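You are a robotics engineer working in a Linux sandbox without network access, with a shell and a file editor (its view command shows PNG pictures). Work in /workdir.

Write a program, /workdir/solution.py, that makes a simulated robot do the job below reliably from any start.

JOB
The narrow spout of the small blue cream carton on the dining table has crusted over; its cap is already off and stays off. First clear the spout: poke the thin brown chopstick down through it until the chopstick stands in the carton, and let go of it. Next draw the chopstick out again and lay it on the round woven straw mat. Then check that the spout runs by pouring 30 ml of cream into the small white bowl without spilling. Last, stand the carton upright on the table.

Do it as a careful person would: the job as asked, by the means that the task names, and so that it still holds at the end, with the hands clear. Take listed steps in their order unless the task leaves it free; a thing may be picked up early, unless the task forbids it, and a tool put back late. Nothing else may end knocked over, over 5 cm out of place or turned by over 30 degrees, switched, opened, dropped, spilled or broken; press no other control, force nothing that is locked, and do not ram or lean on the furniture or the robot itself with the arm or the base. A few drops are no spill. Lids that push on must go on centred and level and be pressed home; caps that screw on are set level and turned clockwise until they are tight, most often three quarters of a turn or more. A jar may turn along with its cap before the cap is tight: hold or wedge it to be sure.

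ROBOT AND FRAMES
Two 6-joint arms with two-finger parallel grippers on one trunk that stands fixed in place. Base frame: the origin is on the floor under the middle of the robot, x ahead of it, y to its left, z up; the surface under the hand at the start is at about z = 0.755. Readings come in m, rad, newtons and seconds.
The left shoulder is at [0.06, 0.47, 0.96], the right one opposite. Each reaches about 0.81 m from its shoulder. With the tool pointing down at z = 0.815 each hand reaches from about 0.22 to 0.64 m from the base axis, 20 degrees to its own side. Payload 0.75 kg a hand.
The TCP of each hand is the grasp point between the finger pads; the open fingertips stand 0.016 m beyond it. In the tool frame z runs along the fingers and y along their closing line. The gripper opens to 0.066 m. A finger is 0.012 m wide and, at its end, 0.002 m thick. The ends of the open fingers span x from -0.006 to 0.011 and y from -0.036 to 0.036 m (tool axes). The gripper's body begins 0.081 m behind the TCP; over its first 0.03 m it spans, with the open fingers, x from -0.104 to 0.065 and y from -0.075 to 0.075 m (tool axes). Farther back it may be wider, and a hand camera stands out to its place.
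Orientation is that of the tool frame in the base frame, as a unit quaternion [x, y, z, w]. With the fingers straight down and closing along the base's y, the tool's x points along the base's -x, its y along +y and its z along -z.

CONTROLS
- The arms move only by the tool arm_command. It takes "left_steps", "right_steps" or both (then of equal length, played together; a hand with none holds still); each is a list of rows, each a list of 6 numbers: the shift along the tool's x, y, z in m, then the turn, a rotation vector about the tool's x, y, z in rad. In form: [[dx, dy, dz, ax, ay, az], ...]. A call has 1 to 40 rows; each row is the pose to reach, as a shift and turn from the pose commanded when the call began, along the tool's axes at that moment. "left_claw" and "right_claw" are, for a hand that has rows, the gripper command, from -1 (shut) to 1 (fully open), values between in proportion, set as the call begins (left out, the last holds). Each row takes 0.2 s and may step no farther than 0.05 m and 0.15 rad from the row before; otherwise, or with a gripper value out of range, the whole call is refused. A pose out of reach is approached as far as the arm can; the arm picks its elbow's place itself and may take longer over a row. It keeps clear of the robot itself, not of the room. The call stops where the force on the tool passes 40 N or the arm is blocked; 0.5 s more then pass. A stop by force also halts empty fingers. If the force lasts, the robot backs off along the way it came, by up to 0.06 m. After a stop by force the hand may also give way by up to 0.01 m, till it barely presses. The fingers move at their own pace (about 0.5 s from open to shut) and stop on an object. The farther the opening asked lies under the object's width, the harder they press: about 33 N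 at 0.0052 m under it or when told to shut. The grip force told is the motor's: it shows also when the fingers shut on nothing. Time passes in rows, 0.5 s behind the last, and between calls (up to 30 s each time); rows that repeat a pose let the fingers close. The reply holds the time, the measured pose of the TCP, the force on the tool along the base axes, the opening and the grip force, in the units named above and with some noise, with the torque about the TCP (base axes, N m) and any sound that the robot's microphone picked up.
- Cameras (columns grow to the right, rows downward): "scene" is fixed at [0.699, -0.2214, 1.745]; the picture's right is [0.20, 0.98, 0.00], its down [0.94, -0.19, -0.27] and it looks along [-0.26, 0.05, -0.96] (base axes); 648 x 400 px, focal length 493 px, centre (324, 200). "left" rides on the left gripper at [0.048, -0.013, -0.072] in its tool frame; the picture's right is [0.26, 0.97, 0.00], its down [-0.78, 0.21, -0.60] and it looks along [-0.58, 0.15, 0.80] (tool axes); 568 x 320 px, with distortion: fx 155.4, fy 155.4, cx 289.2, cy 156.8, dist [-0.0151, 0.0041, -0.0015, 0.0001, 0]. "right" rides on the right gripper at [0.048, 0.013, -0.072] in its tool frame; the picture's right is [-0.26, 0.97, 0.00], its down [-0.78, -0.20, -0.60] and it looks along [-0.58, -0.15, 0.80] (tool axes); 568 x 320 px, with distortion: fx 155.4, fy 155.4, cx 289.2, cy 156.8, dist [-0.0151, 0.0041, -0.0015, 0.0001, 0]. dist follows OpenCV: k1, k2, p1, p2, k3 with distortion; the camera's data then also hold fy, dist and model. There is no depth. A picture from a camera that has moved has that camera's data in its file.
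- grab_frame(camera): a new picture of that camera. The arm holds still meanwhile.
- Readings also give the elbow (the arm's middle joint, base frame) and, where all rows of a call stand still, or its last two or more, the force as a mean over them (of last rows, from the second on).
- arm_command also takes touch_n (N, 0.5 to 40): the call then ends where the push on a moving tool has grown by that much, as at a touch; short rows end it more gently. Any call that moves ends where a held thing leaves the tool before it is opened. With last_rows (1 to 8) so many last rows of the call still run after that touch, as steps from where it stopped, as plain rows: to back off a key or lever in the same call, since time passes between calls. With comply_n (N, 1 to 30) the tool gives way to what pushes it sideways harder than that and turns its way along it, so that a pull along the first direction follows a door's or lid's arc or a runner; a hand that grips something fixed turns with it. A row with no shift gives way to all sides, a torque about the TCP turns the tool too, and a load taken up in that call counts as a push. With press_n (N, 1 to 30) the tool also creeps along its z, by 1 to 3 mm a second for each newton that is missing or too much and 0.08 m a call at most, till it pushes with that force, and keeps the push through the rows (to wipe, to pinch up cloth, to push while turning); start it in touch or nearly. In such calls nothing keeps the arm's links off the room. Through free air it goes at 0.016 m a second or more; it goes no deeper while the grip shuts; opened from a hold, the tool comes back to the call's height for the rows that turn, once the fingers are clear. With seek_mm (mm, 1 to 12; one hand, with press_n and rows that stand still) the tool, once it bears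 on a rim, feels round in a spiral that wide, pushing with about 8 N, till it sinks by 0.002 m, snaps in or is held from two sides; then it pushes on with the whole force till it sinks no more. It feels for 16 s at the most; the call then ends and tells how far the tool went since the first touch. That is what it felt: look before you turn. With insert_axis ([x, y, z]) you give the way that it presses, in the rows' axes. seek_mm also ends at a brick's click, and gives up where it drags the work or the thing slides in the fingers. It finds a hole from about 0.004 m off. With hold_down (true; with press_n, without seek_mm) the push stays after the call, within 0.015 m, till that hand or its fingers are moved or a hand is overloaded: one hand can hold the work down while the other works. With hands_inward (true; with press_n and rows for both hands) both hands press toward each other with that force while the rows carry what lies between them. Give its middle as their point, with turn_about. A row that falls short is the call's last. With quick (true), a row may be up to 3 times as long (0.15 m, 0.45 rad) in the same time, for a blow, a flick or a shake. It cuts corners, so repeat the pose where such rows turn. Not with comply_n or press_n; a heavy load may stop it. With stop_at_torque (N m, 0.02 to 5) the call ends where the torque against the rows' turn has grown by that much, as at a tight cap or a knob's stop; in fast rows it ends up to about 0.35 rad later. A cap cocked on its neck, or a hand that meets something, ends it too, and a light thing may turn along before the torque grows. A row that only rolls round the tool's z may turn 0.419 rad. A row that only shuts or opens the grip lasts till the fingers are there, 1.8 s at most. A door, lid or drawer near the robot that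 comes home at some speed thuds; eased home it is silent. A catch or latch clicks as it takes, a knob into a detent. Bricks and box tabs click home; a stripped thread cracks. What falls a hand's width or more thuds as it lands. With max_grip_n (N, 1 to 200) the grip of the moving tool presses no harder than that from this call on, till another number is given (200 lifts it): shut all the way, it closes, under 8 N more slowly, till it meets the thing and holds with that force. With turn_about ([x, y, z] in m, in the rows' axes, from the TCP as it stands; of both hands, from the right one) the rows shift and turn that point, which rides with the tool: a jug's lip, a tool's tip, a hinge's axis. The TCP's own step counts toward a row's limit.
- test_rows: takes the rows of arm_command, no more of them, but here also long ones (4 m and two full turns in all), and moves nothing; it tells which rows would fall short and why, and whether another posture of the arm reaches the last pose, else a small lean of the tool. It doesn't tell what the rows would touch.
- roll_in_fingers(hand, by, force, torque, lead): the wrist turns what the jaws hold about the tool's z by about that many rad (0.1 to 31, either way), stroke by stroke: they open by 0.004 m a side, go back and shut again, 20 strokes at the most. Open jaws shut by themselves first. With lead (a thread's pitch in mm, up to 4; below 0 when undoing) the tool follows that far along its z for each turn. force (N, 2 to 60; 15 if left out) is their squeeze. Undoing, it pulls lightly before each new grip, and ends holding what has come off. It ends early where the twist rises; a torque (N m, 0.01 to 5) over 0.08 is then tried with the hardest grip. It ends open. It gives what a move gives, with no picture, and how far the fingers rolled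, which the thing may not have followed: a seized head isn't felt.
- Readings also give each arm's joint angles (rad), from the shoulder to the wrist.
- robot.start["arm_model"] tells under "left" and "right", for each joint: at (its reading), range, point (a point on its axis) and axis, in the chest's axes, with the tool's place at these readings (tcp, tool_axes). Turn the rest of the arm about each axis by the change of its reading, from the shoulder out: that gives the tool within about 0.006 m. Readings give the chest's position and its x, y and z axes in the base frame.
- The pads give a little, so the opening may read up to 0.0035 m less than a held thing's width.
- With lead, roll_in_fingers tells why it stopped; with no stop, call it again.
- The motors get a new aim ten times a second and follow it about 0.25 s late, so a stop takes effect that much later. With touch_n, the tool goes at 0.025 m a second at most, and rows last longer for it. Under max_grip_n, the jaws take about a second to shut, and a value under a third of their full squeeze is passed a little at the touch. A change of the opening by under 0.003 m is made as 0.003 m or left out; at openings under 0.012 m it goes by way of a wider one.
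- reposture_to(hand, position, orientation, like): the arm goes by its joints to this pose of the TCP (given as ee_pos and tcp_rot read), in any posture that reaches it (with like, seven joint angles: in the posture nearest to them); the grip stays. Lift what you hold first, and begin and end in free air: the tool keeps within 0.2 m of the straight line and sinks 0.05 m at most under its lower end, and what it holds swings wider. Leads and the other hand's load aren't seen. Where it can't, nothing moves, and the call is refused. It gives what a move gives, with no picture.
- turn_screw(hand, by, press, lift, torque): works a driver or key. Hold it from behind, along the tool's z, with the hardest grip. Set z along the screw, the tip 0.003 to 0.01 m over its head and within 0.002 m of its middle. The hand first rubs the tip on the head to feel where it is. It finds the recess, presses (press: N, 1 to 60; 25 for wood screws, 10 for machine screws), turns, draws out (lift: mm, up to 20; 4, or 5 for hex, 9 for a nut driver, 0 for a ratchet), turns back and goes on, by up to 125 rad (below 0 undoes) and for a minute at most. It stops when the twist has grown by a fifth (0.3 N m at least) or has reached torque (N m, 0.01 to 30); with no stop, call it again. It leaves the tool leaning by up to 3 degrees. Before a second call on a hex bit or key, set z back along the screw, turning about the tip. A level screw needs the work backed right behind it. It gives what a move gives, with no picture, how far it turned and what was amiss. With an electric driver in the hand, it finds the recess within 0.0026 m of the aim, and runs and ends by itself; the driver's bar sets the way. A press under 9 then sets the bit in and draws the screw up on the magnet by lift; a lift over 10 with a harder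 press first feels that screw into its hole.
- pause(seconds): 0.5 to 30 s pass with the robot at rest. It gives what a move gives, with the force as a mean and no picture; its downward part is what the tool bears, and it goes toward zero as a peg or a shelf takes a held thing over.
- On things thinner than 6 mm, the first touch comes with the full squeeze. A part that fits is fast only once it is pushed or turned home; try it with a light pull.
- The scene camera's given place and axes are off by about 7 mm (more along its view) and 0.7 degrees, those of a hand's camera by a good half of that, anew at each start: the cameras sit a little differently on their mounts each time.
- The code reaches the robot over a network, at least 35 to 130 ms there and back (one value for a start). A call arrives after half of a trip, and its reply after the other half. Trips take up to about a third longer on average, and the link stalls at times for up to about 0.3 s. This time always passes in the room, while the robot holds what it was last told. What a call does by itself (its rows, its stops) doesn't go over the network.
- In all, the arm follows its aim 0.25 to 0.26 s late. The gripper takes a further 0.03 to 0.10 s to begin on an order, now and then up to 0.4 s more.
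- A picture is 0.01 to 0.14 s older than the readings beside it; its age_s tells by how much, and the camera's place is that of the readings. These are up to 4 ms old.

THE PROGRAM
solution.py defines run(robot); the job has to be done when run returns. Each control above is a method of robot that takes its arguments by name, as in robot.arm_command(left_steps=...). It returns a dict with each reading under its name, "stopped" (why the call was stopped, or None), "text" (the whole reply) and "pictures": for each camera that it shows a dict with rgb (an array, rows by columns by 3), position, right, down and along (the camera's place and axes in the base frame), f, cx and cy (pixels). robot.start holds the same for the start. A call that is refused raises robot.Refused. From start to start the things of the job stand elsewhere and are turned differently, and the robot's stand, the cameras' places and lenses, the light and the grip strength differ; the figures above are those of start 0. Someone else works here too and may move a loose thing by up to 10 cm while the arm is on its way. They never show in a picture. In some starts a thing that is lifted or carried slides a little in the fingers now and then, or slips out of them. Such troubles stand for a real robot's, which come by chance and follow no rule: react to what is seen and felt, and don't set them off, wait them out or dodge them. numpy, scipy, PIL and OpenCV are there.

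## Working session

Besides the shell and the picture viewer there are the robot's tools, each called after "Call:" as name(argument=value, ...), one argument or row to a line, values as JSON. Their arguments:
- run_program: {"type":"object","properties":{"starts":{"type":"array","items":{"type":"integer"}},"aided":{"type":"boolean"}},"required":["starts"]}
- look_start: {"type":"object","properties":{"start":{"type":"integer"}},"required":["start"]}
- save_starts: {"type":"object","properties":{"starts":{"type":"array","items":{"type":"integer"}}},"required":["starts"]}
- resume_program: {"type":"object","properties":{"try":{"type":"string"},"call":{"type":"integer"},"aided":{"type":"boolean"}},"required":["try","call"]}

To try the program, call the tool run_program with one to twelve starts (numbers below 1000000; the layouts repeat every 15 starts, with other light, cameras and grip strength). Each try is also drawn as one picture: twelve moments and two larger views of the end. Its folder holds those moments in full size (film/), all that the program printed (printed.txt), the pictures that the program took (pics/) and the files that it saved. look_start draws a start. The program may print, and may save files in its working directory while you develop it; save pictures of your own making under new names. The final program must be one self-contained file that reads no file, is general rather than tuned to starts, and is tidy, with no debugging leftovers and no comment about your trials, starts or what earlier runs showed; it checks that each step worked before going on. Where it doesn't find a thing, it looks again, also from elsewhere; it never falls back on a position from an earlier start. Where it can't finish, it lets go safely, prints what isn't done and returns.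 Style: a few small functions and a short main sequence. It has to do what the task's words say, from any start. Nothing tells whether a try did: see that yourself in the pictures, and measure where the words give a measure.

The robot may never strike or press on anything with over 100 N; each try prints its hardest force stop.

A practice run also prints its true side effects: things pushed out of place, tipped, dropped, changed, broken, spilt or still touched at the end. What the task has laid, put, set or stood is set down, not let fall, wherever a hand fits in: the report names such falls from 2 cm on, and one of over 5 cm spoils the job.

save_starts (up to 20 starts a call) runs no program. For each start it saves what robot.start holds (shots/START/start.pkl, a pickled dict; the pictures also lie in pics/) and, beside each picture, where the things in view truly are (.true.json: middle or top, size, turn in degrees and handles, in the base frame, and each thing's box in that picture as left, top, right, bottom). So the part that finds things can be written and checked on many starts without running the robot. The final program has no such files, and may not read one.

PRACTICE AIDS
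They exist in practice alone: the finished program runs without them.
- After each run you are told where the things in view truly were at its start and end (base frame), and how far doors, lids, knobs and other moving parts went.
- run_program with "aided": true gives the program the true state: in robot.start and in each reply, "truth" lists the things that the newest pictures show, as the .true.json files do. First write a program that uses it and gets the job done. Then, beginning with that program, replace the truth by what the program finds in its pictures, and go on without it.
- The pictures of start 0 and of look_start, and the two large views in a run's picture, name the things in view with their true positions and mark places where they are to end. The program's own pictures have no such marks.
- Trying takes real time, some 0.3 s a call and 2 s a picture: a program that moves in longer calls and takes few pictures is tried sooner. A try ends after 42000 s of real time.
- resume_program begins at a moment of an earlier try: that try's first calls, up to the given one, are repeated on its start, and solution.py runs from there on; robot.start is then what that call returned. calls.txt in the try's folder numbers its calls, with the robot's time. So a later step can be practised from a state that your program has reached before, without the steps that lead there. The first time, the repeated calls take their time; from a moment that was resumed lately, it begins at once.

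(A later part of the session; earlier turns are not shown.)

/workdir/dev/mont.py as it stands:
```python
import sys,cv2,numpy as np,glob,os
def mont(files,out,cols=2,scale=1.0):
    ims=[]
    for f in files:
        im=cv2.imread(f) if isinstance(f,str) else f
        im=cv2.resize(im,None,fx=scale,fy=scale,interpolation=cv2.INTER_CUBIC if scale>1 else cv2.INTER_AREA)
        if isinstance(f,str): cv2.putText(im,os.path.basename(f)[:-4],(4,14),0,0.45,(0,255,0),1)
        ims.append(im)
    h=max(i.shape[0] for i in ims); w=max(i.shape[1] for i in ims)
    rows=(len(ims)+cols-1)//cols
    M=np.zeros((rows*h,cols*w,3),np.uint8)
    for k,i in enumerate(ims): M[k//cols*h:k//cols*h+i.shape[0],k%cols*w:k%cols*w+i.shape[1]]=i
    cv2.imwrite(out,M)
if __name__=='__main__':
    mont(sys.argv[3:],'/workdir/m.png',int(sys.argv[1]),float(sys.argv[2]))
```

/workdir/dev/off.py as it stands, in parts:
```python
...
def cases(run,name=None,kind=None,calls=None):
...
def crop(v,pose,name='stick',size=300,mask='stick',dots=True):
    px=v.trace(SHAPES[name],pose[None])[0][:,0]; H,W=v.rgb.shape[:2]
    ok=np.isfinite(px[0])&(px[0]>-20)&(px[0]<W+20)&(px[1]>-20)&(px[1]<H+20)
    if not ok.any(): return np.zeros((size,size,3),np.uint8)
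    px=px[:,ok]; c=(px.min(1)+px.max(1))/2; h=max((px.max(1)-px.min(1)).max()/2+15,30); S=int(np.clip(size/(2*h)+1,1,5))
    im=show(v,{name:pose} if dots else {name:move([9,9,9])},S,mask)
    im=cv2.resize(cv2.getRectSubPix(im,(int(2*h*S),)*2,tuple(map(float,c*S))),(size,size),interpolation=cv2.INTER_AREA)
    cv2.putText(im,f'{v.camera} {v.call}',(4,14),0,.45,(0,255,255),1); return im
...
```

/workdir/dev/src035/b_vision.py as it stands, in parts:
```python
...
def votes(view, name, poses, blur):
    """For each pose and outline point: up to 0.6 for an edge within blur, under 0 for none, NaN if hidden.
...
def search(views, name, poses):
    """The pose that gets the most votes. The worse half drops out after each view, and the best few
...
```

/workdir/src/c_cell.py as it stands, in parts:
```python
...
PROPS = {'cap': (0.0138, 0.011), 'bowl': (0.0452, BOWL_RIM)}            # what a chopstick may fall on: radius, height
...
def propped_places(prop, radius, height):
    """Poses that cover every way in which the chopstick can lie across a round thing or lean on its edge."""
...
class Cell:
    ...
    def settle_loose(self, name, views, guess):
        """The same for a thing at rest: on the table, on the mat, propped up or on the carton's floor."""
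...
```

View /workdir/runs/035_start113/film.png

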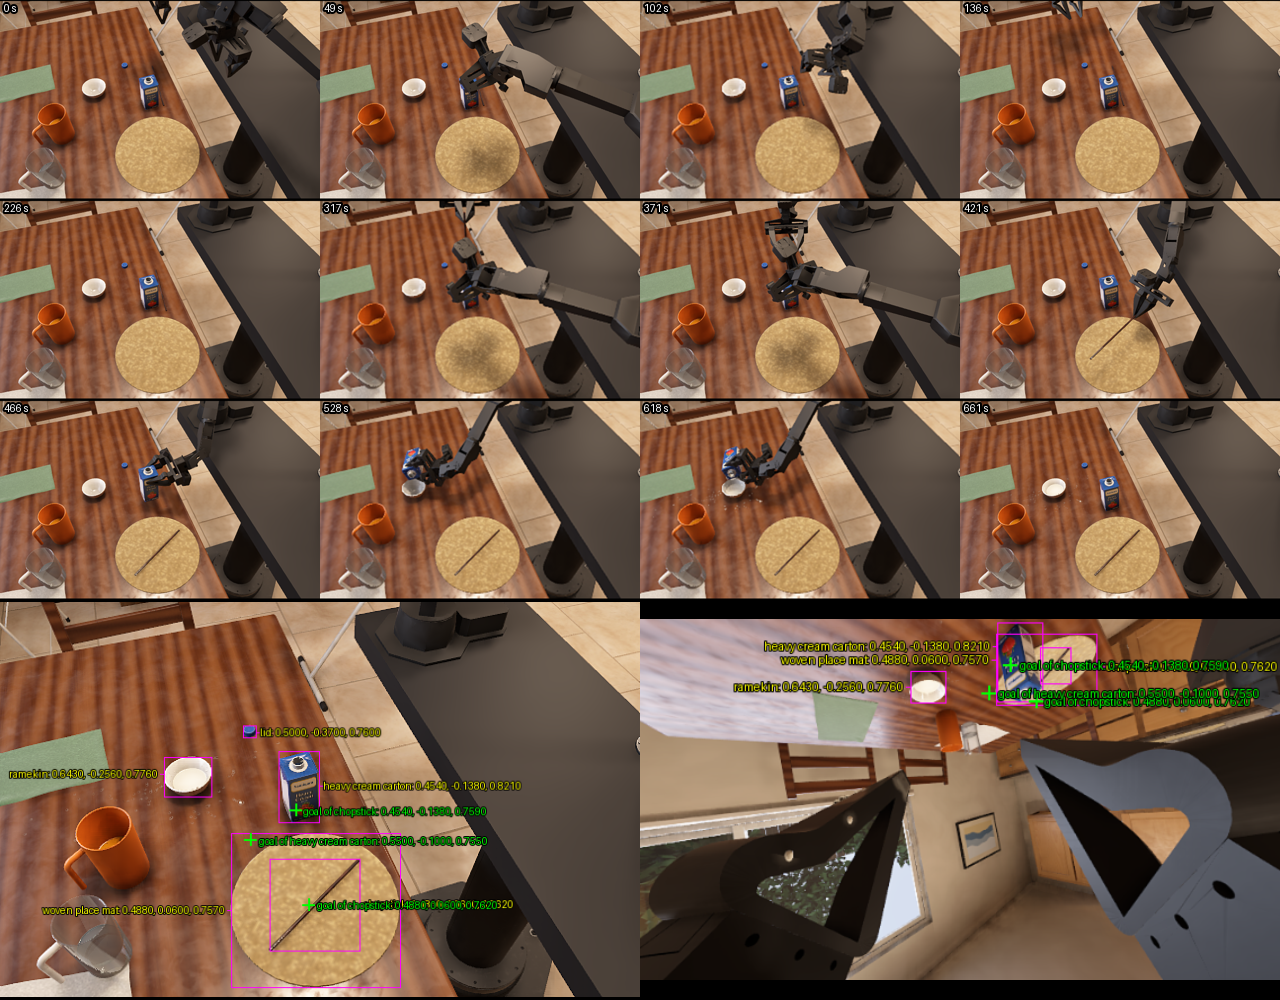

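View /workdir/runs/035_start114/film.png

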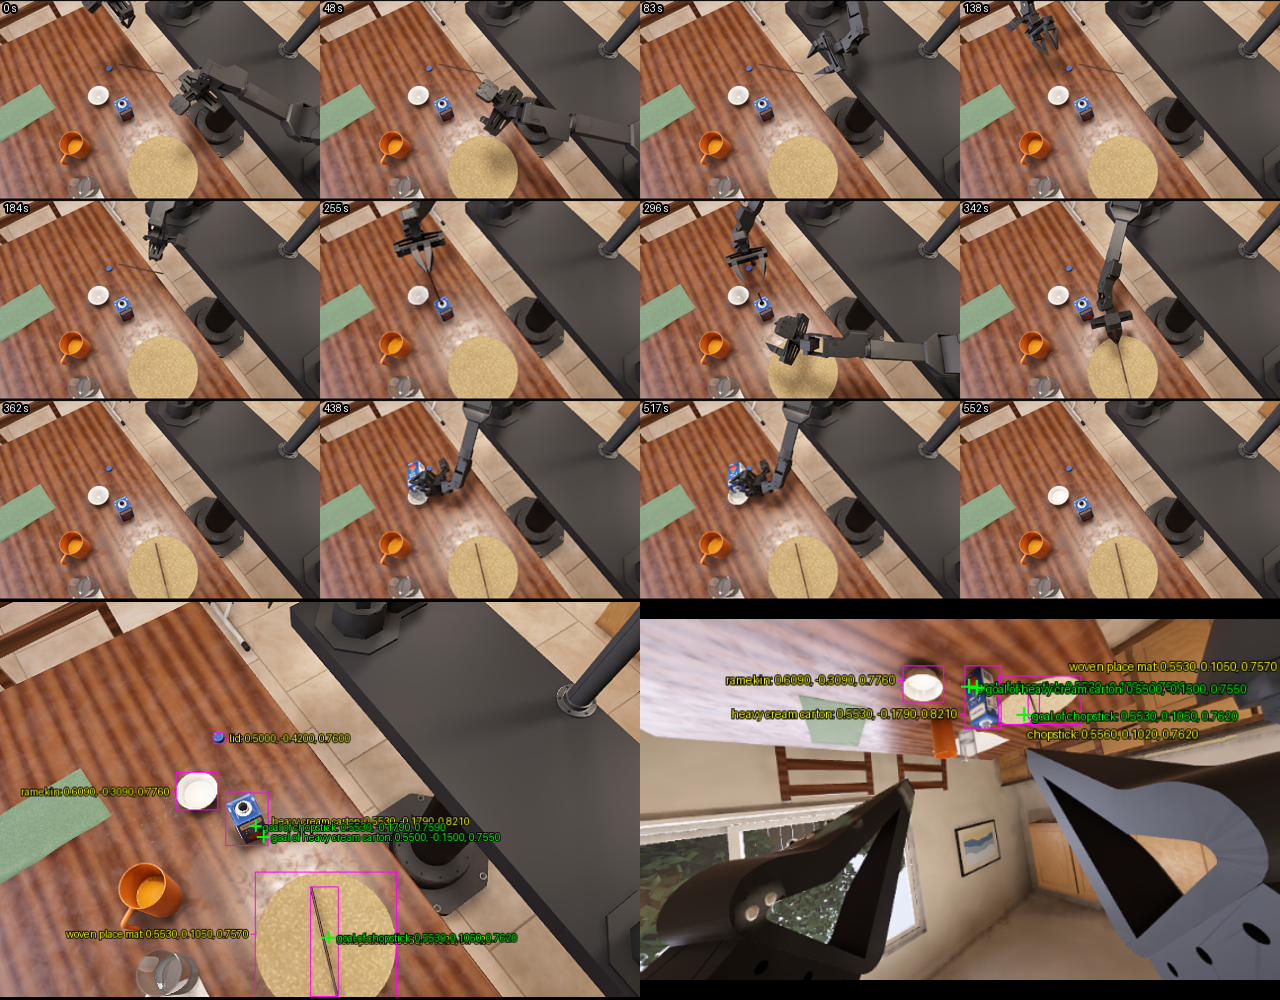

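```bash
cd /workdir/dev; export OMP_NUM_THREADS=1 OPENBLAS_NUM_THREADS=1; ls ../runs | grep ^036; cat wrap.py; cat x7.py; tail -5 ../runs/036*/printed.txt; head -c 3000 ../runs/036*/verbose.txt
```

```text
036_start115


# ---- dev wrapper
import pickle as _pk, traceback as _tb, time as _tm
np.set_printoptions(precision=4, suppress=True, linewidth=170)
_run = run
_CASES, _OUT, _CELL, _DUMP = [], [], [], False
def _say(*a, loud=False):
    _OUT.append(' '.join(map(str, a)))
    if loud: print(_OUT[-1][:150])
class _Rec:
    def __init__(s, robot):
        s._r = robot; s.start = robot.start; s.Refused = robot.Refused; s.log = []; s.truth = {}
        for t in robot.start.get('truth') or []: s.truth[t['name']] = t
    def __getattr__(s, name):
        def call(**kw):
            try: r = getattr(s._r, name)(**kw)
            except s._r.Refused as e:
                s.log.append((name, kw, None)); _say(len(s.log), 'REFUSED', name, e, loud=True); raise
            s.log.append((name, kw, r))
            if r.get('stopped'): _say(len(s.log), 'STOPPED', r['stopped'], loud=True)
            for t in r.get('truth') or []: s.truth[t['name']] = t
            return r
        return call
def run(robot):
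    rec = _Rec(robot)
    try:
        _run(rec)
        if _DUMP and _OUT and 'stand_carton DONE' in _OUT[-1]: _dump(_CELL[0])
    except Exception: _tb.print_exc(); _say(_tb.format_exc())
    _say('cpu', _tm.process_time(), 'calls', len(rec.log))
    _pk.dump((rec.start, rec.log, _CASES), open('log.pkl', 'wb')); open('verbose.txt', 'w').write('\n'.join(_OUT) + '\n')
_init = View.__init__
def _vinit(s, cell, camera): _init(s, cell, camera); s.call = len(cell.robot.log)
View.__init__ = _vinit
def _case(c, kind, name, views):
    _CASES.append(dict(kind=kind, name=name, call=len(c.robot.log), views=[(v.call, v.camera, v.postures) for v in views], poses=dict(c.poses), load=c.load, hold=c.hold,
                       errors={k: e.copy() for k, e in c.errors.items()}, truth=dict(c.robot.truth)))
_STEPS = ('poke_spout', 'lay_stick', 'pour_cream', 'stand_carton', 'find_things', 'let_go')
def _spy(cls, name, fmt, pre=None):
    f = getattr(cls, name) if isinstance(cls, type) else cls[name]
    def g(*a, **k):
        if pre: pre(*a)
        try: r = f(*a, **k)
        except Failure as e:
            if name in _STEPS: _say(len(a[0].robot.log), 'FAILURE', name, e, loud=True)
            raise
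        t = fmt(r, *a)
        if t: _say(len(a[0].robot.log), name, t)
        return r
    g.__doc__ = f.__doc__
    if isinstance(cls, type): setattr(cls, name, g)
    else: cls[name] = g
_NM = {'mat': 'woven place mat', 'bowl': 'ramekin', 'carton': 'heavy cream carton', 'stick': 'chopstick', 'cap': 'lid', 'spout': 'heavy cream carton'}
def _tr(c, n, p):
    t = c.robot.truth.get(_NM[n])
    if not t: return ''
    mid = p[:3, 3] + p[:3, 2] * {'mat': .002, 'bowl': .021, 'carton': .0665, 'stick': 0, 'cap': .0055, 'spout': .0665}[n]
    return 'err %s tilt %s' % (((mid - t['centre']) * 1e3).round(0), t.get('tilt'))
_spy(Cell, 'locate', lambda r, *a: None, lambda c, n, v, *a: _case(c, 'locate', n, v))
_spy(Cell, 'track_stick', lambda r, c, *a: 'seen %.2f hold %s %s %s' % (r, c.hold[:3, 3], c.hold[:3, 2], _tr(c, 'stick', c.poses['stick'])), lambda c, v, *a: _case(c, 'track', c.load, v))
_spy(Cell, 'track_carton', lambda r, c: 'hold %s %s %s' % (c.hold[:3, 3], c.hold[:3, 2], _tr(c, 'carton', c.poses['carton'])))
_spy(Cell, 'calibrate', lambda r, c, v: ' '.join('%s %.2f %s' % (k, support([w for w in v if w.camera == k], 'mat', c.poses['mat']), np.degrees(e[:6]).round(1) if k != 'scene' else '') for k, e in c.errors.items()))
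_spy(Cell, 'settle', lambda r, c, n, v, *a: None if (n != 'stick' and len(v) == 1 and r[0] > .35) else '%s %.2f %s z %s %s' % (n, r[0], r[1][:3, 3], r[1][:3, 2].round(2), _tr(c, n, r[1])))
_spy(Cell, 'choose', lambda r, c, arm, *a: '%s cost %.2f q %s' % (arm.side, r.cost, r.q.round(2)))
def _rel(c):
    t = c.robot.truth
    return np.round(1e3 * (np.subtract(t['chopstick']['centre'], t[_NM['carton']]['centre']) - [0, 0, .0665 + .11])) if t else ''
_spy(globals(), 'watch_spout', lambda r, c: 'miss %.4f est %s true %s hold %s %s' % (off_spout(c), np.round(1e3 * (c.poses['stick'][:3, 3] - c.poses['carton'][:3, 3] - [0, 0, .243]), 1), _rel(c), c.hold[:3, 3], c.hold[:3, 2]))
_spy(globals(), 'thread_stick', lambda r, c: 'in %.4f miss %.4f true %s' % (r - SPOUT, off_spout(c), _rel(c)))
_spy(globals(), 'take', lambda r, c, n, *a: '%s width %.4f' % (n, c.right.opening))
_spy(globals(), 'tip', lambda r, c, t, s: 'to %.1f is %.1f ml %.1f t %.0f' % (np.degrees(t), np.degrees(np.arccos(c.poses['carton'][2, 2])), r, c.right.reading['t']))
for _n in _STEPS: _spy(globals(), _n, lambda r, c: 'DONE t %.0f' % c.right.reading['t'])

_spy(globals(), 'find_things', lambda r, c: _CELL.append(c))
def _dump(cell):
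    arm, b = cell.right, cell.poses['bowl'][:3, 3]
    def plans():
        for aside, side, pitch, roll in product(range(-30, 31, 10), (1, -1), (80, 65, 50), (0, pi)):
            h = bearing(b - arm.shoulder) + radians(aside)
            grip = move(b + side * .041 * aim(h + pi / 2, 0)[:3, 2] + .040 * Z) @ aim(h, radians(pitch), roll)
            up = move(.13 * Z) @ grip; p = move(up[:3, 3])
            yield Plan(abs(aside) / 100 + (80 - pitch) / 100, [move(.08 * Z) @ grip, grip, up], [p @ aim(h, radians(pitch), roll) @ turn(Z, 0)])
    arm.grip(.02); pl = cell.choose(arm, plans(), ('bowl',)); cell.travel(arm, pl.q); arm.reach(*pl.path[:2]); arm.grip(0); arm.follow(pl.path[2], pace=.6)
    _say('bowl grip', arm.opening)
    q = arm.ordered.copy(); q[1:3] = .1, 1.5; best = None
    def down(q): return -(arm.links(q)[2] @ inv(pl.path[1]))[2, 2]
    g = np.tile(q, (1, 1)).repeat(13 * 13 * 7, 0); g[:, 3:] = grid(np.linspace(-3, 3, 13), np.linspace(-1.5, 1.5, 7), np.linspace(-3, 3, 13))
    g = [x for x in g if down(x) > .75 and abs(x[4]) > .2 and arm.links(x)[2][2, 3] > .9]
    goal = min(g, key=lambda x: np.abs(x - arm.q).sum() + 3 * (arm.links(x)[2][2, 3] - .9))
    arm.play(arm.sweep(arm.ordered, goal)); cell.robot.pause(seconds=8); _say('dumped', down(goal), arm.opening)
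from off import *
import sys
for run in sorted(glob.glob('/workdir/runs/'+sys.argv[1]+'_*')):
    st,log,C=pickle.load(open(f'{run}/log.pkl','rb')); txt=open(f'{run}/verbose.txt').read().splitlines()
    if not C: continue
    cell=Cell(Feed(st))
    for n,e in C[0]['errors'].items(): cell.errors[n][:]=e
    for i,(n,kw,r) in enumerate(log):
        if n=='arm_command' and kw.get('right_claw')==-1 and kw.get('max_grip_n')==200 and r:
            zs=[];fs=[]
            for j in range(i-3,i+1):
                if log[j][0]=='arm_command': cell.reading.update(log[j][2]); T=cell.right.tool(); zs.append(((T@[0,0,.016,1])[2]-TABLE)*1e3); fs.append(log[j][2]['right_contact_force'][2])
            if T[2,3]>.8 or i>len(log)-15: continue
            h=[l for l in txt if 'track_stick' in l and int(l.split()[0])>i][:3]
            hz=[float(l.split('[')[1].split(']')[0].split()[2])*1e3 for l in h]
            print(run[-12:],i+1,'r %.2f'%norm(T[:2,3]-cell.right.shoulder[:2]),'tip z',np.array(zs).round(1),'Fz',fs,'hold z',np.round(np.mean(hz),1) if r['right_gripper_width']>.0007 else 'MISS')
540 FAILURE poke_spout the stick is not to be seen
Setback: the stick is not to be seen.
597 FAILURE poke_spout the stick is not to be seen
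Setback: the stick is not to be seen.
Gave up: the stick is not to be seen. Not done: stand the chopstick in the carton; draw the chopstick out and lay it on the mat; pour 30 ml of cream into the bowl; stand the carton upright on the table
87 settle stick -0.08 [0.3688 0.3296 0.7572] z [0.08 1.   0.  ] err [-87. 802. -12.] tilt 23
87 calibrate scene 0.71  left 0.88 [ 1.   0.2  0.  -2.5  2.5  0.8] right 0.98 [ 0.6 -0.1 -0.2 -0.4  0.5 -0.3]
87 find_things DONE t 342
91 settle stick -0.08 [0.3694 0.3275 0.758 ] z [0.08 1.   0.  ] err [-87. 800. -11.] tilt 23
91 settle stick 0.01 [0.4166 0.2941 0.758 ] z [0.06 1.   0.  ] err [-39. 766. -11.] tilt 23
91 settle stick -0.24 [ 0.461  -0.223   0.8641] z [0.15 0.25 0.96] err [  5. 249.  95.] tilt 23
91 settle stick 0.14 [ 0.4523 -0.4803  0.758 ] z [ 0.39 -0.92  0.  ] err [ -4.  -8. -11.] tilt 23
91 settle stick 0.13 [ 0.4575 -0.4727  0.7701] z [-0.33  0.94  0.1 ] err [ 2. -1.  1.] tilt 23
95 settle stick -0.04 [0.3691 0.3195 0.758 ] z [0.08 1.   0.  ] err [-87. 792. -11.] tilt 23
95 settle stick -0.02 [0.4162 0.3072 0.758 ] z [0.05 1.   0.  ] err [-40. 779. -11.] tilt 23
95 settle stick -0.20 [ 0.4615 -0.2233  0.8641] z [0.15 0.24 0.96] err [  5. 249.  95.] tilt 23
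95 settle stick 0.07 [ 0.4608 -0.4834  0.7591] z [ 0.4  -0.92  0.  ] err [  5. -11. -10.] tilt 23
95 settle stick 0.22 [ 0.4522 -0.4674  0.7652] z [ 0.38 -0.92 -0.  ] err [-4.  5. -4.] tilt 23
99 settle stick -0.07 [0.3679 0.2976 0.758 ] z [0.07 1.   0.  ] err [-88. 770. -11.] tilt 23
99 settle stick 0.04 [0.4177 0.3118 0.758 ] z [0.06 1.   0.  ] err [-38. 784. -11.] tilt 23
99 settle stick -0.23 [ 0.464  -0.2235  0.8644] z [0.13 0.24 0.96] err [  8. 248.  95.] tilt 23
99 settle stick 0.04 [ 0.2812 -0.5088  0.7579] z [0.01 1.   0.  ] err [-175.  -37.  -11.] tilt 23
99 settle stick 0.17 [ 0.454  -0.4732  0.766 ] z [-0.38  0.93  0.  ] err [-2. -1. -3.] tilt 23
103 settle stick -0.07 [0.3699 0.3275 0.758 ] z [0.08 1.   0.  ] err [-86. 799. -11.] tilt 23
103 settle stick 0.00 [0.4158 0.3634 0.758 ] z [ 0.84 -0.54  0.  ] err [-40. 835. -11.] tilt 23
103 settle stick -0.16 [ 0.4568 -0.2219  0.867 ] z [0.02 0.18 0.98] err [  1. 250.  98.] tilt 23
103 settle stick 0.09 [0.6436 0.2192 0.758 ] z [1.   0.04 0.  ] err [188. 691. -11.] tilt 23
103 settle stick 0.17 [ 0.4539 -0.4732  0.7662] z [-0.38  0.93  0.  ] err [-2. -1. -3.] tilt 23
108 settle stick -0.13 [0.3685 0.3176 0.7576] z [0.08 1.   0.  ] err [-88. 790. -11.] tilt 23
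108 settle stick 0.00 [0.4502 0.3528 0.758 ] z [ 0.78 -0.62  0.  ] err [ -6. 825. -11.] tilt 23
108 settle stick -0.30 [ 0.4544 -0.222   0.8675] z [0.1  0.08 0.99] err [ -2. 250.  99.] tilt 23
108 settle stick 0.04 [0.6549 0.2294 0.7579] z [0.99 0.14 0.  ] err [199. 701. -11.] tilt 23
108 settle stick 0.18 [ 0.454  -0.4731  0.766 ] z [-0.38  0.93  0.  ] err [-2. -1. -3.] tilt 23
112 settle stick -0.09 [0.3689 0.3195 0.7576] z [0.09 1.   0.  ] err [-87. 792. -11.] tilt 23
112 settle stick 0.00 [0.4728 0.3578 0.758 ] z [ 0.99 -0.11  0.  ] err [ 17. 830. -11.] tilt 23
112 settle stick -0.21 [ 0.4612 -0.2212  0.8663] z [-0.19  0.08  0.98] err [  5. 251.  97.] tilt 23
112 settle stick 0.18 [ 0.5933 -0.171   0.7569] z [0.04 1.   0.  ] err [137. 301. -12.] tilt 23
112 settle
```

```bash
cd /workdir/dev; export OMP_NUM_THREADS=1 OPENBLAS_NUM_THREADS=1; cat > y1.py <<'E'
from off import *
ims=[]
for c,cell,V in cases('/workdir/runs/036_start115','stick','locate',calls=[91,95,103,112]):
    P=np.vstack([propped_places(cell.poses[p],*s) for p,s in PROPS.items()])
    s,pose=cell.settle_loose('stick',V,search(V,'stick',P))
    print(c['call'],s,pose[:3,3],pose[:3,2],c['truth']['chopstick'],c['truth']['lid'],cell.poses['cap'][:3,3])
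    for v in V:
        print('  ',v.camera,v.call,votes(v,'stick',pose[None],.0015)[0].round(1))
    row=[crop(v,pose,size=300) for v in V]
    ims+=row+[np.zeros((300,300,3),np.uint8)]*(5-len(row))
mont(ims,'/workdir/m.png',5,1)
E
python y1.py
```

```text
91 0.12776624795162317 [ 0.46 -0.47  0.77] [-0.33  0.94  0.1 ] {'name': 'chopstick', 'centre': [0.456, -0.472, 0.769], 'size': [0.006, 0.22, 0.006], 'yaw': 22.0, 'tilt': 23, 'foot_top_z': [0.765, 0.773]} {'name': 'lid', 'centre': [0.451, -0.471, 0.76], 'size': [0.027, 0.027, 0.011], 'yaw': 90.0, 'tilt': 0, 'foot_top_z': [0.755, 0.766]} [ 0.45 -0.47  0.76]
   scene 89 [-0.  -0.  -0.   0.   0.3  0.3  0.3  0.1  0.1 -0.1 -0.   0.2  0.1 -0.1 -0.3 -0.3  0.4  0.1  0.6  0.4  0.  -0.1  0.1  0.4  0.1 -0.  -0.   nan]
   left 90 [nan nan nan nan nan nan nan nan nan nan nan nan nan nan nan nan nan nan nan nan nan nan nan nan nan nan nan nan]
   right 91 [nan nan nan nan nan nan nan nan nan nan nan nan nan nan nan nan nan nan nan nan nan nan nan nan nan nan nan nan]
95 0.22405041058858235 [ 0.45 -0.47  0.77] [ 0.38 -0.92 -0.  ] {'name': 'chopstick', 'centre': [0.456, -0.472, 0.769], 'size': [0.006, 0.22, 0.006], 'yaw': 22.0, 'tilt': 23, 'foot_top_z': [0.765, 0.773]} {'name': 'lid', 'centre': [0.451, -0.471, 0.76], 'size': [0.027, 0.027, 0.011], 'yaw': 90.0, 'tilt': 0, 'foot_top_z': [0.755, 0.766]} [ 0.45 -0.47  0.76]
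   scene 94 [ nan  nan -0.  -0.3  0.2  0.5 -0.1 -0.3 -0.3 -0.1  0.   0.   0.6 -0.3 -0.3 -0.   0.2  0.2  0.   0.1  0.1  0.1  0.2  0.4  0.3 -0.  -0.  -0. ]
   left 90 [nan nan nan nan nan nan nan nan nan nan nan nan nan nan nan nan nan nan nan nan nan nan nan nan nan nan nan nan]
   right 91 [nan nan nan nan nan nan nan nan nan nan nan nan nan nan nan nan nan nan nan nan nan nan nan nan nan nan nan nan]
   right 95 [-0.  -0.  -0.   0.2  0.6  0.4  0.1 -0.1  0.2  0.6  0.6  0.4  0.2 -0.3 -0.3 -0.3  0.6  0.3  0.5  0.6  0.6  0.6  0.6  0.6  0.5 -0.  -0.  -0.5]
103 0.1687392072474703 [ 0.45 -0.47  0.77] [-0.38  0.93  0.  ] {'name': 'chopstick', 'centre': [0.456, -0.472, 0.769], 'size': [0.006, 0.22, 0.006], 'yaw': 22.0, 'tilt': 23, 'foot_top_z': [0.765, 0.773]} {'name': 'lid', 'centre': [0.451, -0.471, 0.76], 'size': [0.027, 0.027, 0.011], 'yaw': 90.0, 'tilt': 0, 'foot_top_z': [0.755, 0.766]} [ 0.45 -0.47  0.76]
   scene 102 [-0.  -0.  -0.   0.4  0.4  0.2 -0.  -0.1  0.1  0.2 -0.1 -0.2 -0.3 -0.3 -0.3 -0.3  0.2  0.3  0.5  0.   0.   0.1  0.4  0.3  0.2 -0.   nan  nan]
   right 91 [nan nan nan nan nan nan nan nan nan nan nan nan nan nan nan nan nan nan nan nan nan nan nan nan nan nan nan nan]
   right 95 [-1.5 -0.  -0.   0.3  0.4  0.6  0.6  0.6  0.6  0.6  0.3  0.5  0.3 -0.3 -0.3 -0.3  0.3  0.5  0.6  0.5  0.   0.   0.1  0.5  0.6 -0.  -0.  -0. ]
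   right 99 [-0.  -0.  -0.   0.6  0.5  0.1 -0.3 -0.1  0.2 -0.1 -0.1  0.1 -0.1 -0.3 -0.3 -0.3 -0.3  0.1  0.4  0.2 -0.  -0.2  0.2  0.2  0.6 -0.  -0.  -0. ]
   right 103 [ nan  nan  nan  nan  nan  nan  nan  nan  nan  nan  nan  nan  nan  nan  nan  nan  nan  nan  nan  nan  nan  nan  0.1  0.3  0.5 -0.  -0.  -0. ]
112 0.07070551123670353 [ 0.45 -0.47  0.77] [ 0.38 -0.92  0.  ] {'name': 'chopstick', 'centre': [0.456, -0.472, 0.769], 'size': [0.006, 0.22, 0.006], 'yaw': 22.0, 'tilt': 23, 'foot_top_z': [0.765, 0.773]} {'name': 'lid', 'centre': [0.451, -0.471, 0.76], 'size': [0.027, 0.027, 0.011], 'yaw': 90.0, 'tilt': 0, 'foot_top_z': [0.755, 0.766]} [ 0.45 -0.47  0.76]
   scene 111 [ nan  nan -0.   0.1  0.2  0.3 -0.1 -0.   0.1  0.5  0.2  0.2 -0.3 -0.3 -0.3 -0.3 -0.2 -0.1  0.2  0.  -0.1  0.1  0.2  0.5  0.2 -0.  -0.  -0. ]
   right 99 [-0.  -0.  -0.   0.5  0.2  0.1 -0.2 -0.   0.2  0.4  0.1 -0.3 -0.3 -0.3 -0.3 -0.1 -0.1 -0.3  0.   0.2 -0.1 -0.1  0.2  0.6  0.6 -0.  -0.  -0.7]
   right 103 [-0.  -0.  -0.   0.6  0.2  0.   nan  nan  nan  nan  nan  nan  nan  nan  nan  nan  nan  nan  nan  nan  nan  nan  nan  nan  nan  nan  nan  nan]
   right 108 [nan nan nan nan nan nan nan nan nan nan nan nan nan nan nan nan nan nan nan nan nan nan nan nan nan nan nan nan]
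   right 112 [ nan -0.  -0.   0.5  0.4  0.1 -0.2 -0.1  0.2  0.3  0.2 -0.3 -0.3 -0.3 -0.3  0.1  0.1 -0.2  0.1  0.3  0.2  0.1  0.3  0.6  0.6 -0.  -0.  -1.5]
```

View /workdir/m.png

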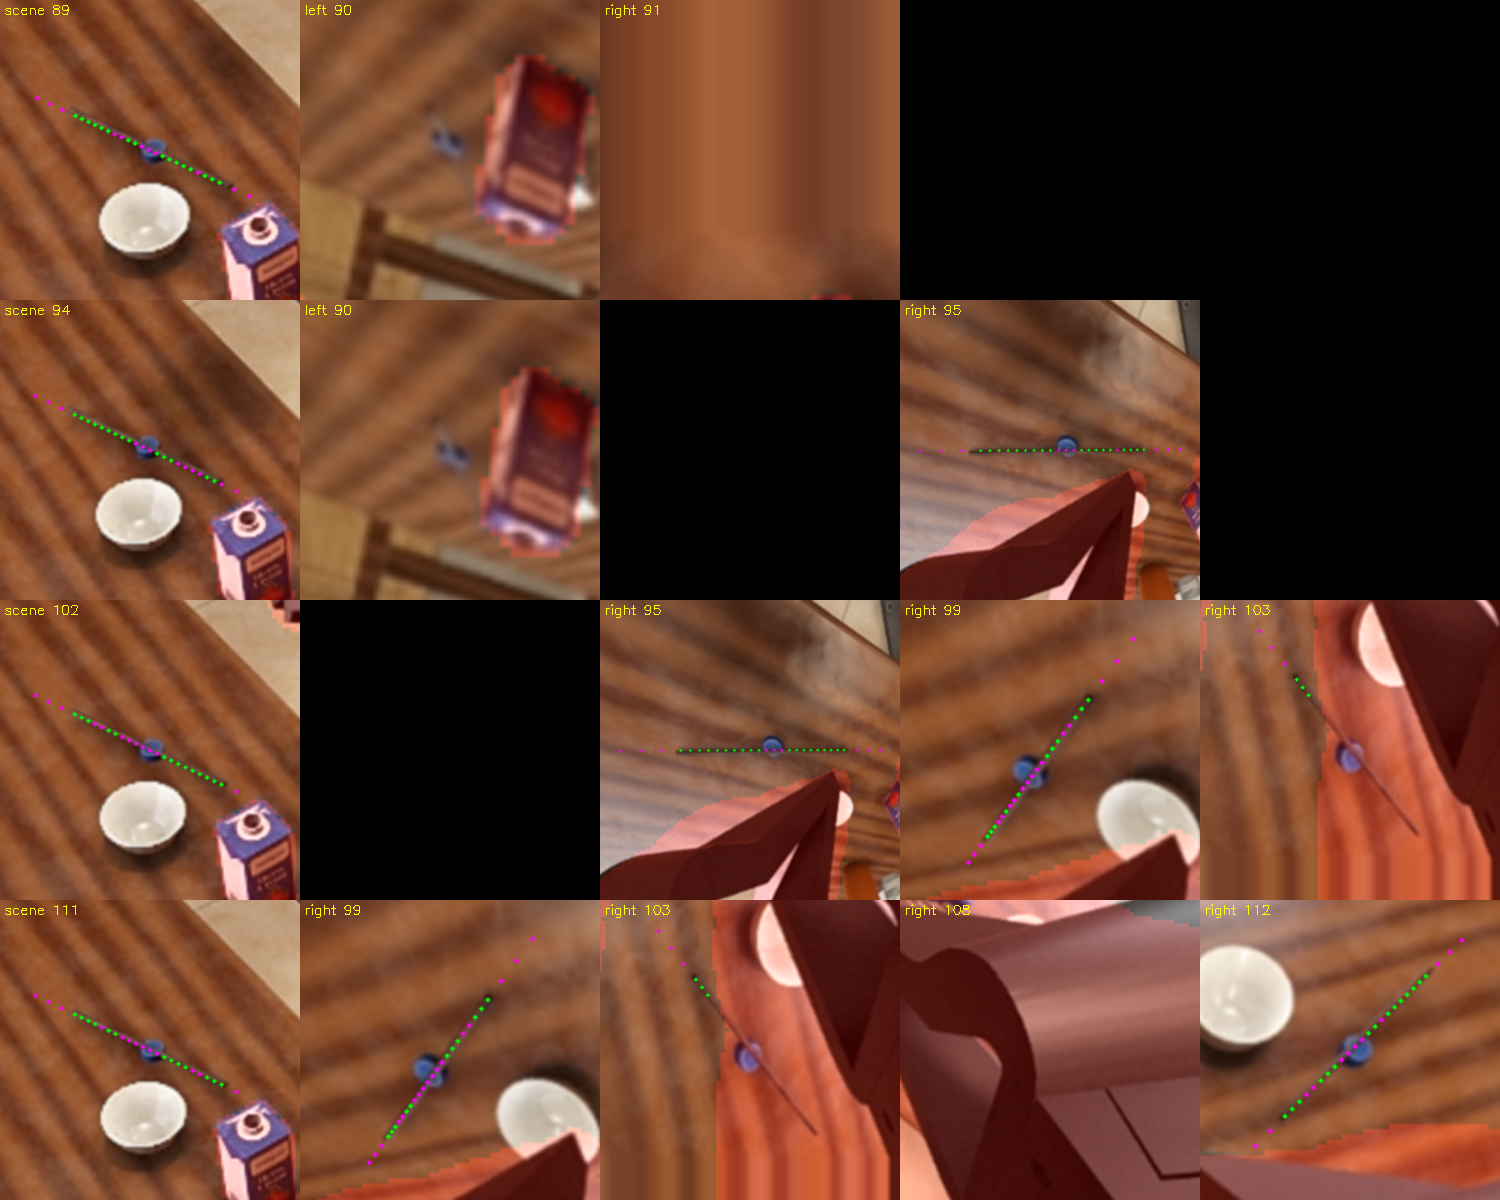

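```bash
cd /workdir/dev; export OMP_NUM_THREADS=1 OPENBLAS_NUM_THREADS=1; cat sub.py; cat w9.py; nproc; ls ../runs/*/log.pkl | sed 's/.*runs.//;s/_.*//' | sort | uniq -c
```

```text
def sub(p,*pairs):
    p='/workdir/src/'+{'a':'a_base','b':'b_vision','c':'c_cell','d':'d_job'}[p]+'.py'; s=open(p).read()
    for a,b in pairs:
        if isinstance(a,tuple): i=s.index(a[0]); j=s.index(a[1],i) if a[1] else len(s); s=s[:i]+b+s[j:]
        else: assert s.count(a)==1,(a,s.count(a)); s=s.replace(a,b)
    open(p,'w').write(s)
# system test of locate('stick'): python w9.py variant...
import off
from off import *
from multiprocessing import Pool
D=pickle.load(open('/workdir/dev/sticks.pkl','rb'))
BASE=SHAPES['stick']; V0=off.votes; C0=off.contrast
T0=View.tinted
def tinted(s,name,colour=None):
    c=s.__dict__.setdefault('_t',{})
    if (name,colour) not in c: c[name,colour]=T0(s,name,colour)
    return c[name,colour]
View.tinted=tinted
def variant(spec):
    if spec=='src': return
    o=dict(c=.28,b=.3,sym=0,end=0,half=.8,neg=.4,loc=0,two=0,keep=1.5); o.update({k:float(v) for k,v in (p.split('=') for p in spec.split(',') if '=' in p)})
    al=np.linspace(-.105,.105,22)
    if o['end']: al=np.r_[-.165,-.145,-.125,al,.125,.145,.165]
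    SHAPES['stick']=BASE._replace(outline=np.array([(a*Z,Z,X,-X) for a in al]),colour=(1,0,-o['b']),contrast=o['c'])
    def contrast(image, shape, pixels, normals, scale, span):
        if not shape.radius: return C0(image, shape, pixels, normals, scale, span)
        at=lambda off_: sample(image, pixels + normals * off_) / shape.contrast
        half = shape.radius * scale; core = np.maximum(half - span, 0)
        return np.where(half > o['half'], [at(-half - span) - at(-core), at(half + span) - at(core)], np.nan)
    def votes(view,name,poses,blur):
        if name!='stick': return V0(view,name,poses,blur)
        key=(name,spec); cache=view.__dict__.setdefault('_c',{})
        if key not in cache: cache[key]=view.tinted(name)
        image,result=cache[key],[]
        for first in range(0,len(poses),20000):
            pixels,normals,scale=view.trace(SHAPES[name],poses[first:first+20000])
            s=contrast(image,SHAPES[name],pixels,normals,scale,np.maximum(blur*scale,1.8))
            c=np.clip(s.min(0)-o['sym']*np.ptp(s,axis=0),0,1)
            result.append(np.where(np.abs(al)>.11,-o['end']*np.maximum(c-.2,0),(c-o['neg'])*.6/(1-o['neg'])))
        return np.concatenate(result)
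    off.votes=votes; off.contrast=contrast
    ev=lambda views,name,poses,blur=.0015: sum(np.nansum(votes(v,name,poses,blur),1) for v in views)
    def search2(views,name,poses,blur):
        total=np.zeros(len(poses))
        for view in sorted(views,key=lambda view:view.camera!='scene'):
            total+=np.nansum(votes(view,name,poses,blur),1)
            if len(poses)>5000:
                keep=total>=np.median(total); poses,total=poses[keep],total[keep]
        if not o['two']: return poses[total.argmax()]
        poses=every(poses[np.argsort(-total)[:60]],twist(grid([-.0013,0,.0013],[0],[-.013,0,.013],[0],[-.012,0,.012],[0])))
        return poses[ev(views,name,poses).argmax()]
    def locate(self,name,views):
        last=self.poses[name]
        seen,pose=self.settle_loose(name,views,last); best=ev(views,name,pose[None])[0]+o['keep']
        for within,needed in ((.13,SEEN+.1),(np.inf,PLAIN+.05)):
            for places in [table_places(name),spout_places(self.poses['carton'])]:
                near=places[norm(places[:,:2,3]-last[:2,3],axis=1)<within]
                if len(near):
                    rival=self.settle_loose(name,views,search2(views,name,near,.003)); e=ev(views,name,rival[1][None])[0]
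                    if e>best and rival[0]>needed: (seen,pose),best=rival,e
            if seen>SEEN: break
        self.poses[name]=pose if seen>SEEN else last
        return seen
    if o['loc']: Cell.locate=locate
def judge(P,Q):
    if P[2,2]>.5: return 2
    d=np.abs(gap(Q,P)[:3]); ang=norm(np.cross(P[:3,2],Q[:3,2]))
    return 0 if d[0]<.005 and d[2]<.015 and ang<.07 else 1 if d[0]<.008 and ang<.12 else 2
def one(a):
    run,spec=a; variant(spec); T=D[run]
    T=dict(T[:10]+T[10::12]); out=[]
    if not T: return out
    for c,cell,V in cases(run,'stick','locate',list(T)):
        Q=T[c['call']]; rng=np.random.default_rng(c['call'])
        cell.poses['stick']=Q; s0=cell.locate('stick',V); j0=judge(cell.poses['stick'],Q)
        a=rng.uniform(0,6.28); cell.poses['stick']=move(rng.uniform(.03,.1)*np.r_[np.cos(a),np.sin(a),0])@Q
        s1=cell.locate('stick',V); j1=judge(cell.poses['stick'],Q)
        out.append((run[-11:],c['call'],s0,j0,s1,j1))
    return out
if __name__=='__main__':
    for spec in sys.argv[1:]:
        t=time.time()
        with Pool(2) as p: R=sum(p.map(one,[(r,spec) for r in D if '021' not in r or r[-2:] in ('33','36','39','40','43')],1),[])
        A=np.array([r[2:] for r in R]); f=lambda s,j:'right %d along %d wrong %d none %d'%(*[((s>SEEN)&(j==k)).sum() for k in range(3)],(s<=SEEN).sum())
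        print(spec.ljust(34),'| true prior:',f(A[:,0],A[:,1]),'| moved:',f(A[:,2],A[:,3]),'| %.0fs'%(time.time()-t),np.percentile(A[:,0],[5,25,50]))
        print('    ',' '.join('%s/%d:%s'%(r[0][1:3]+r[0][-3:],r[1],' '.join('%.2f%s'%(s,' ~X'[j]) for s,j in (r[2:4],r[4:6]))) for r in R if (r[3] and r[2]>SEEN) or (r[5] and r[4]>SEEN))[:1500],flush=True)
1
      1 002
      3 003
      1 007
      2 008
      1 009
      1 010
      1 011
      1 012
      1 013
      1 014
     12 015
      4 016
      4 017
      4 019
     12 021
     12 023
     12 024
     12 026
     12 029
      4 031
      1 033
     12 034
      1 036
```

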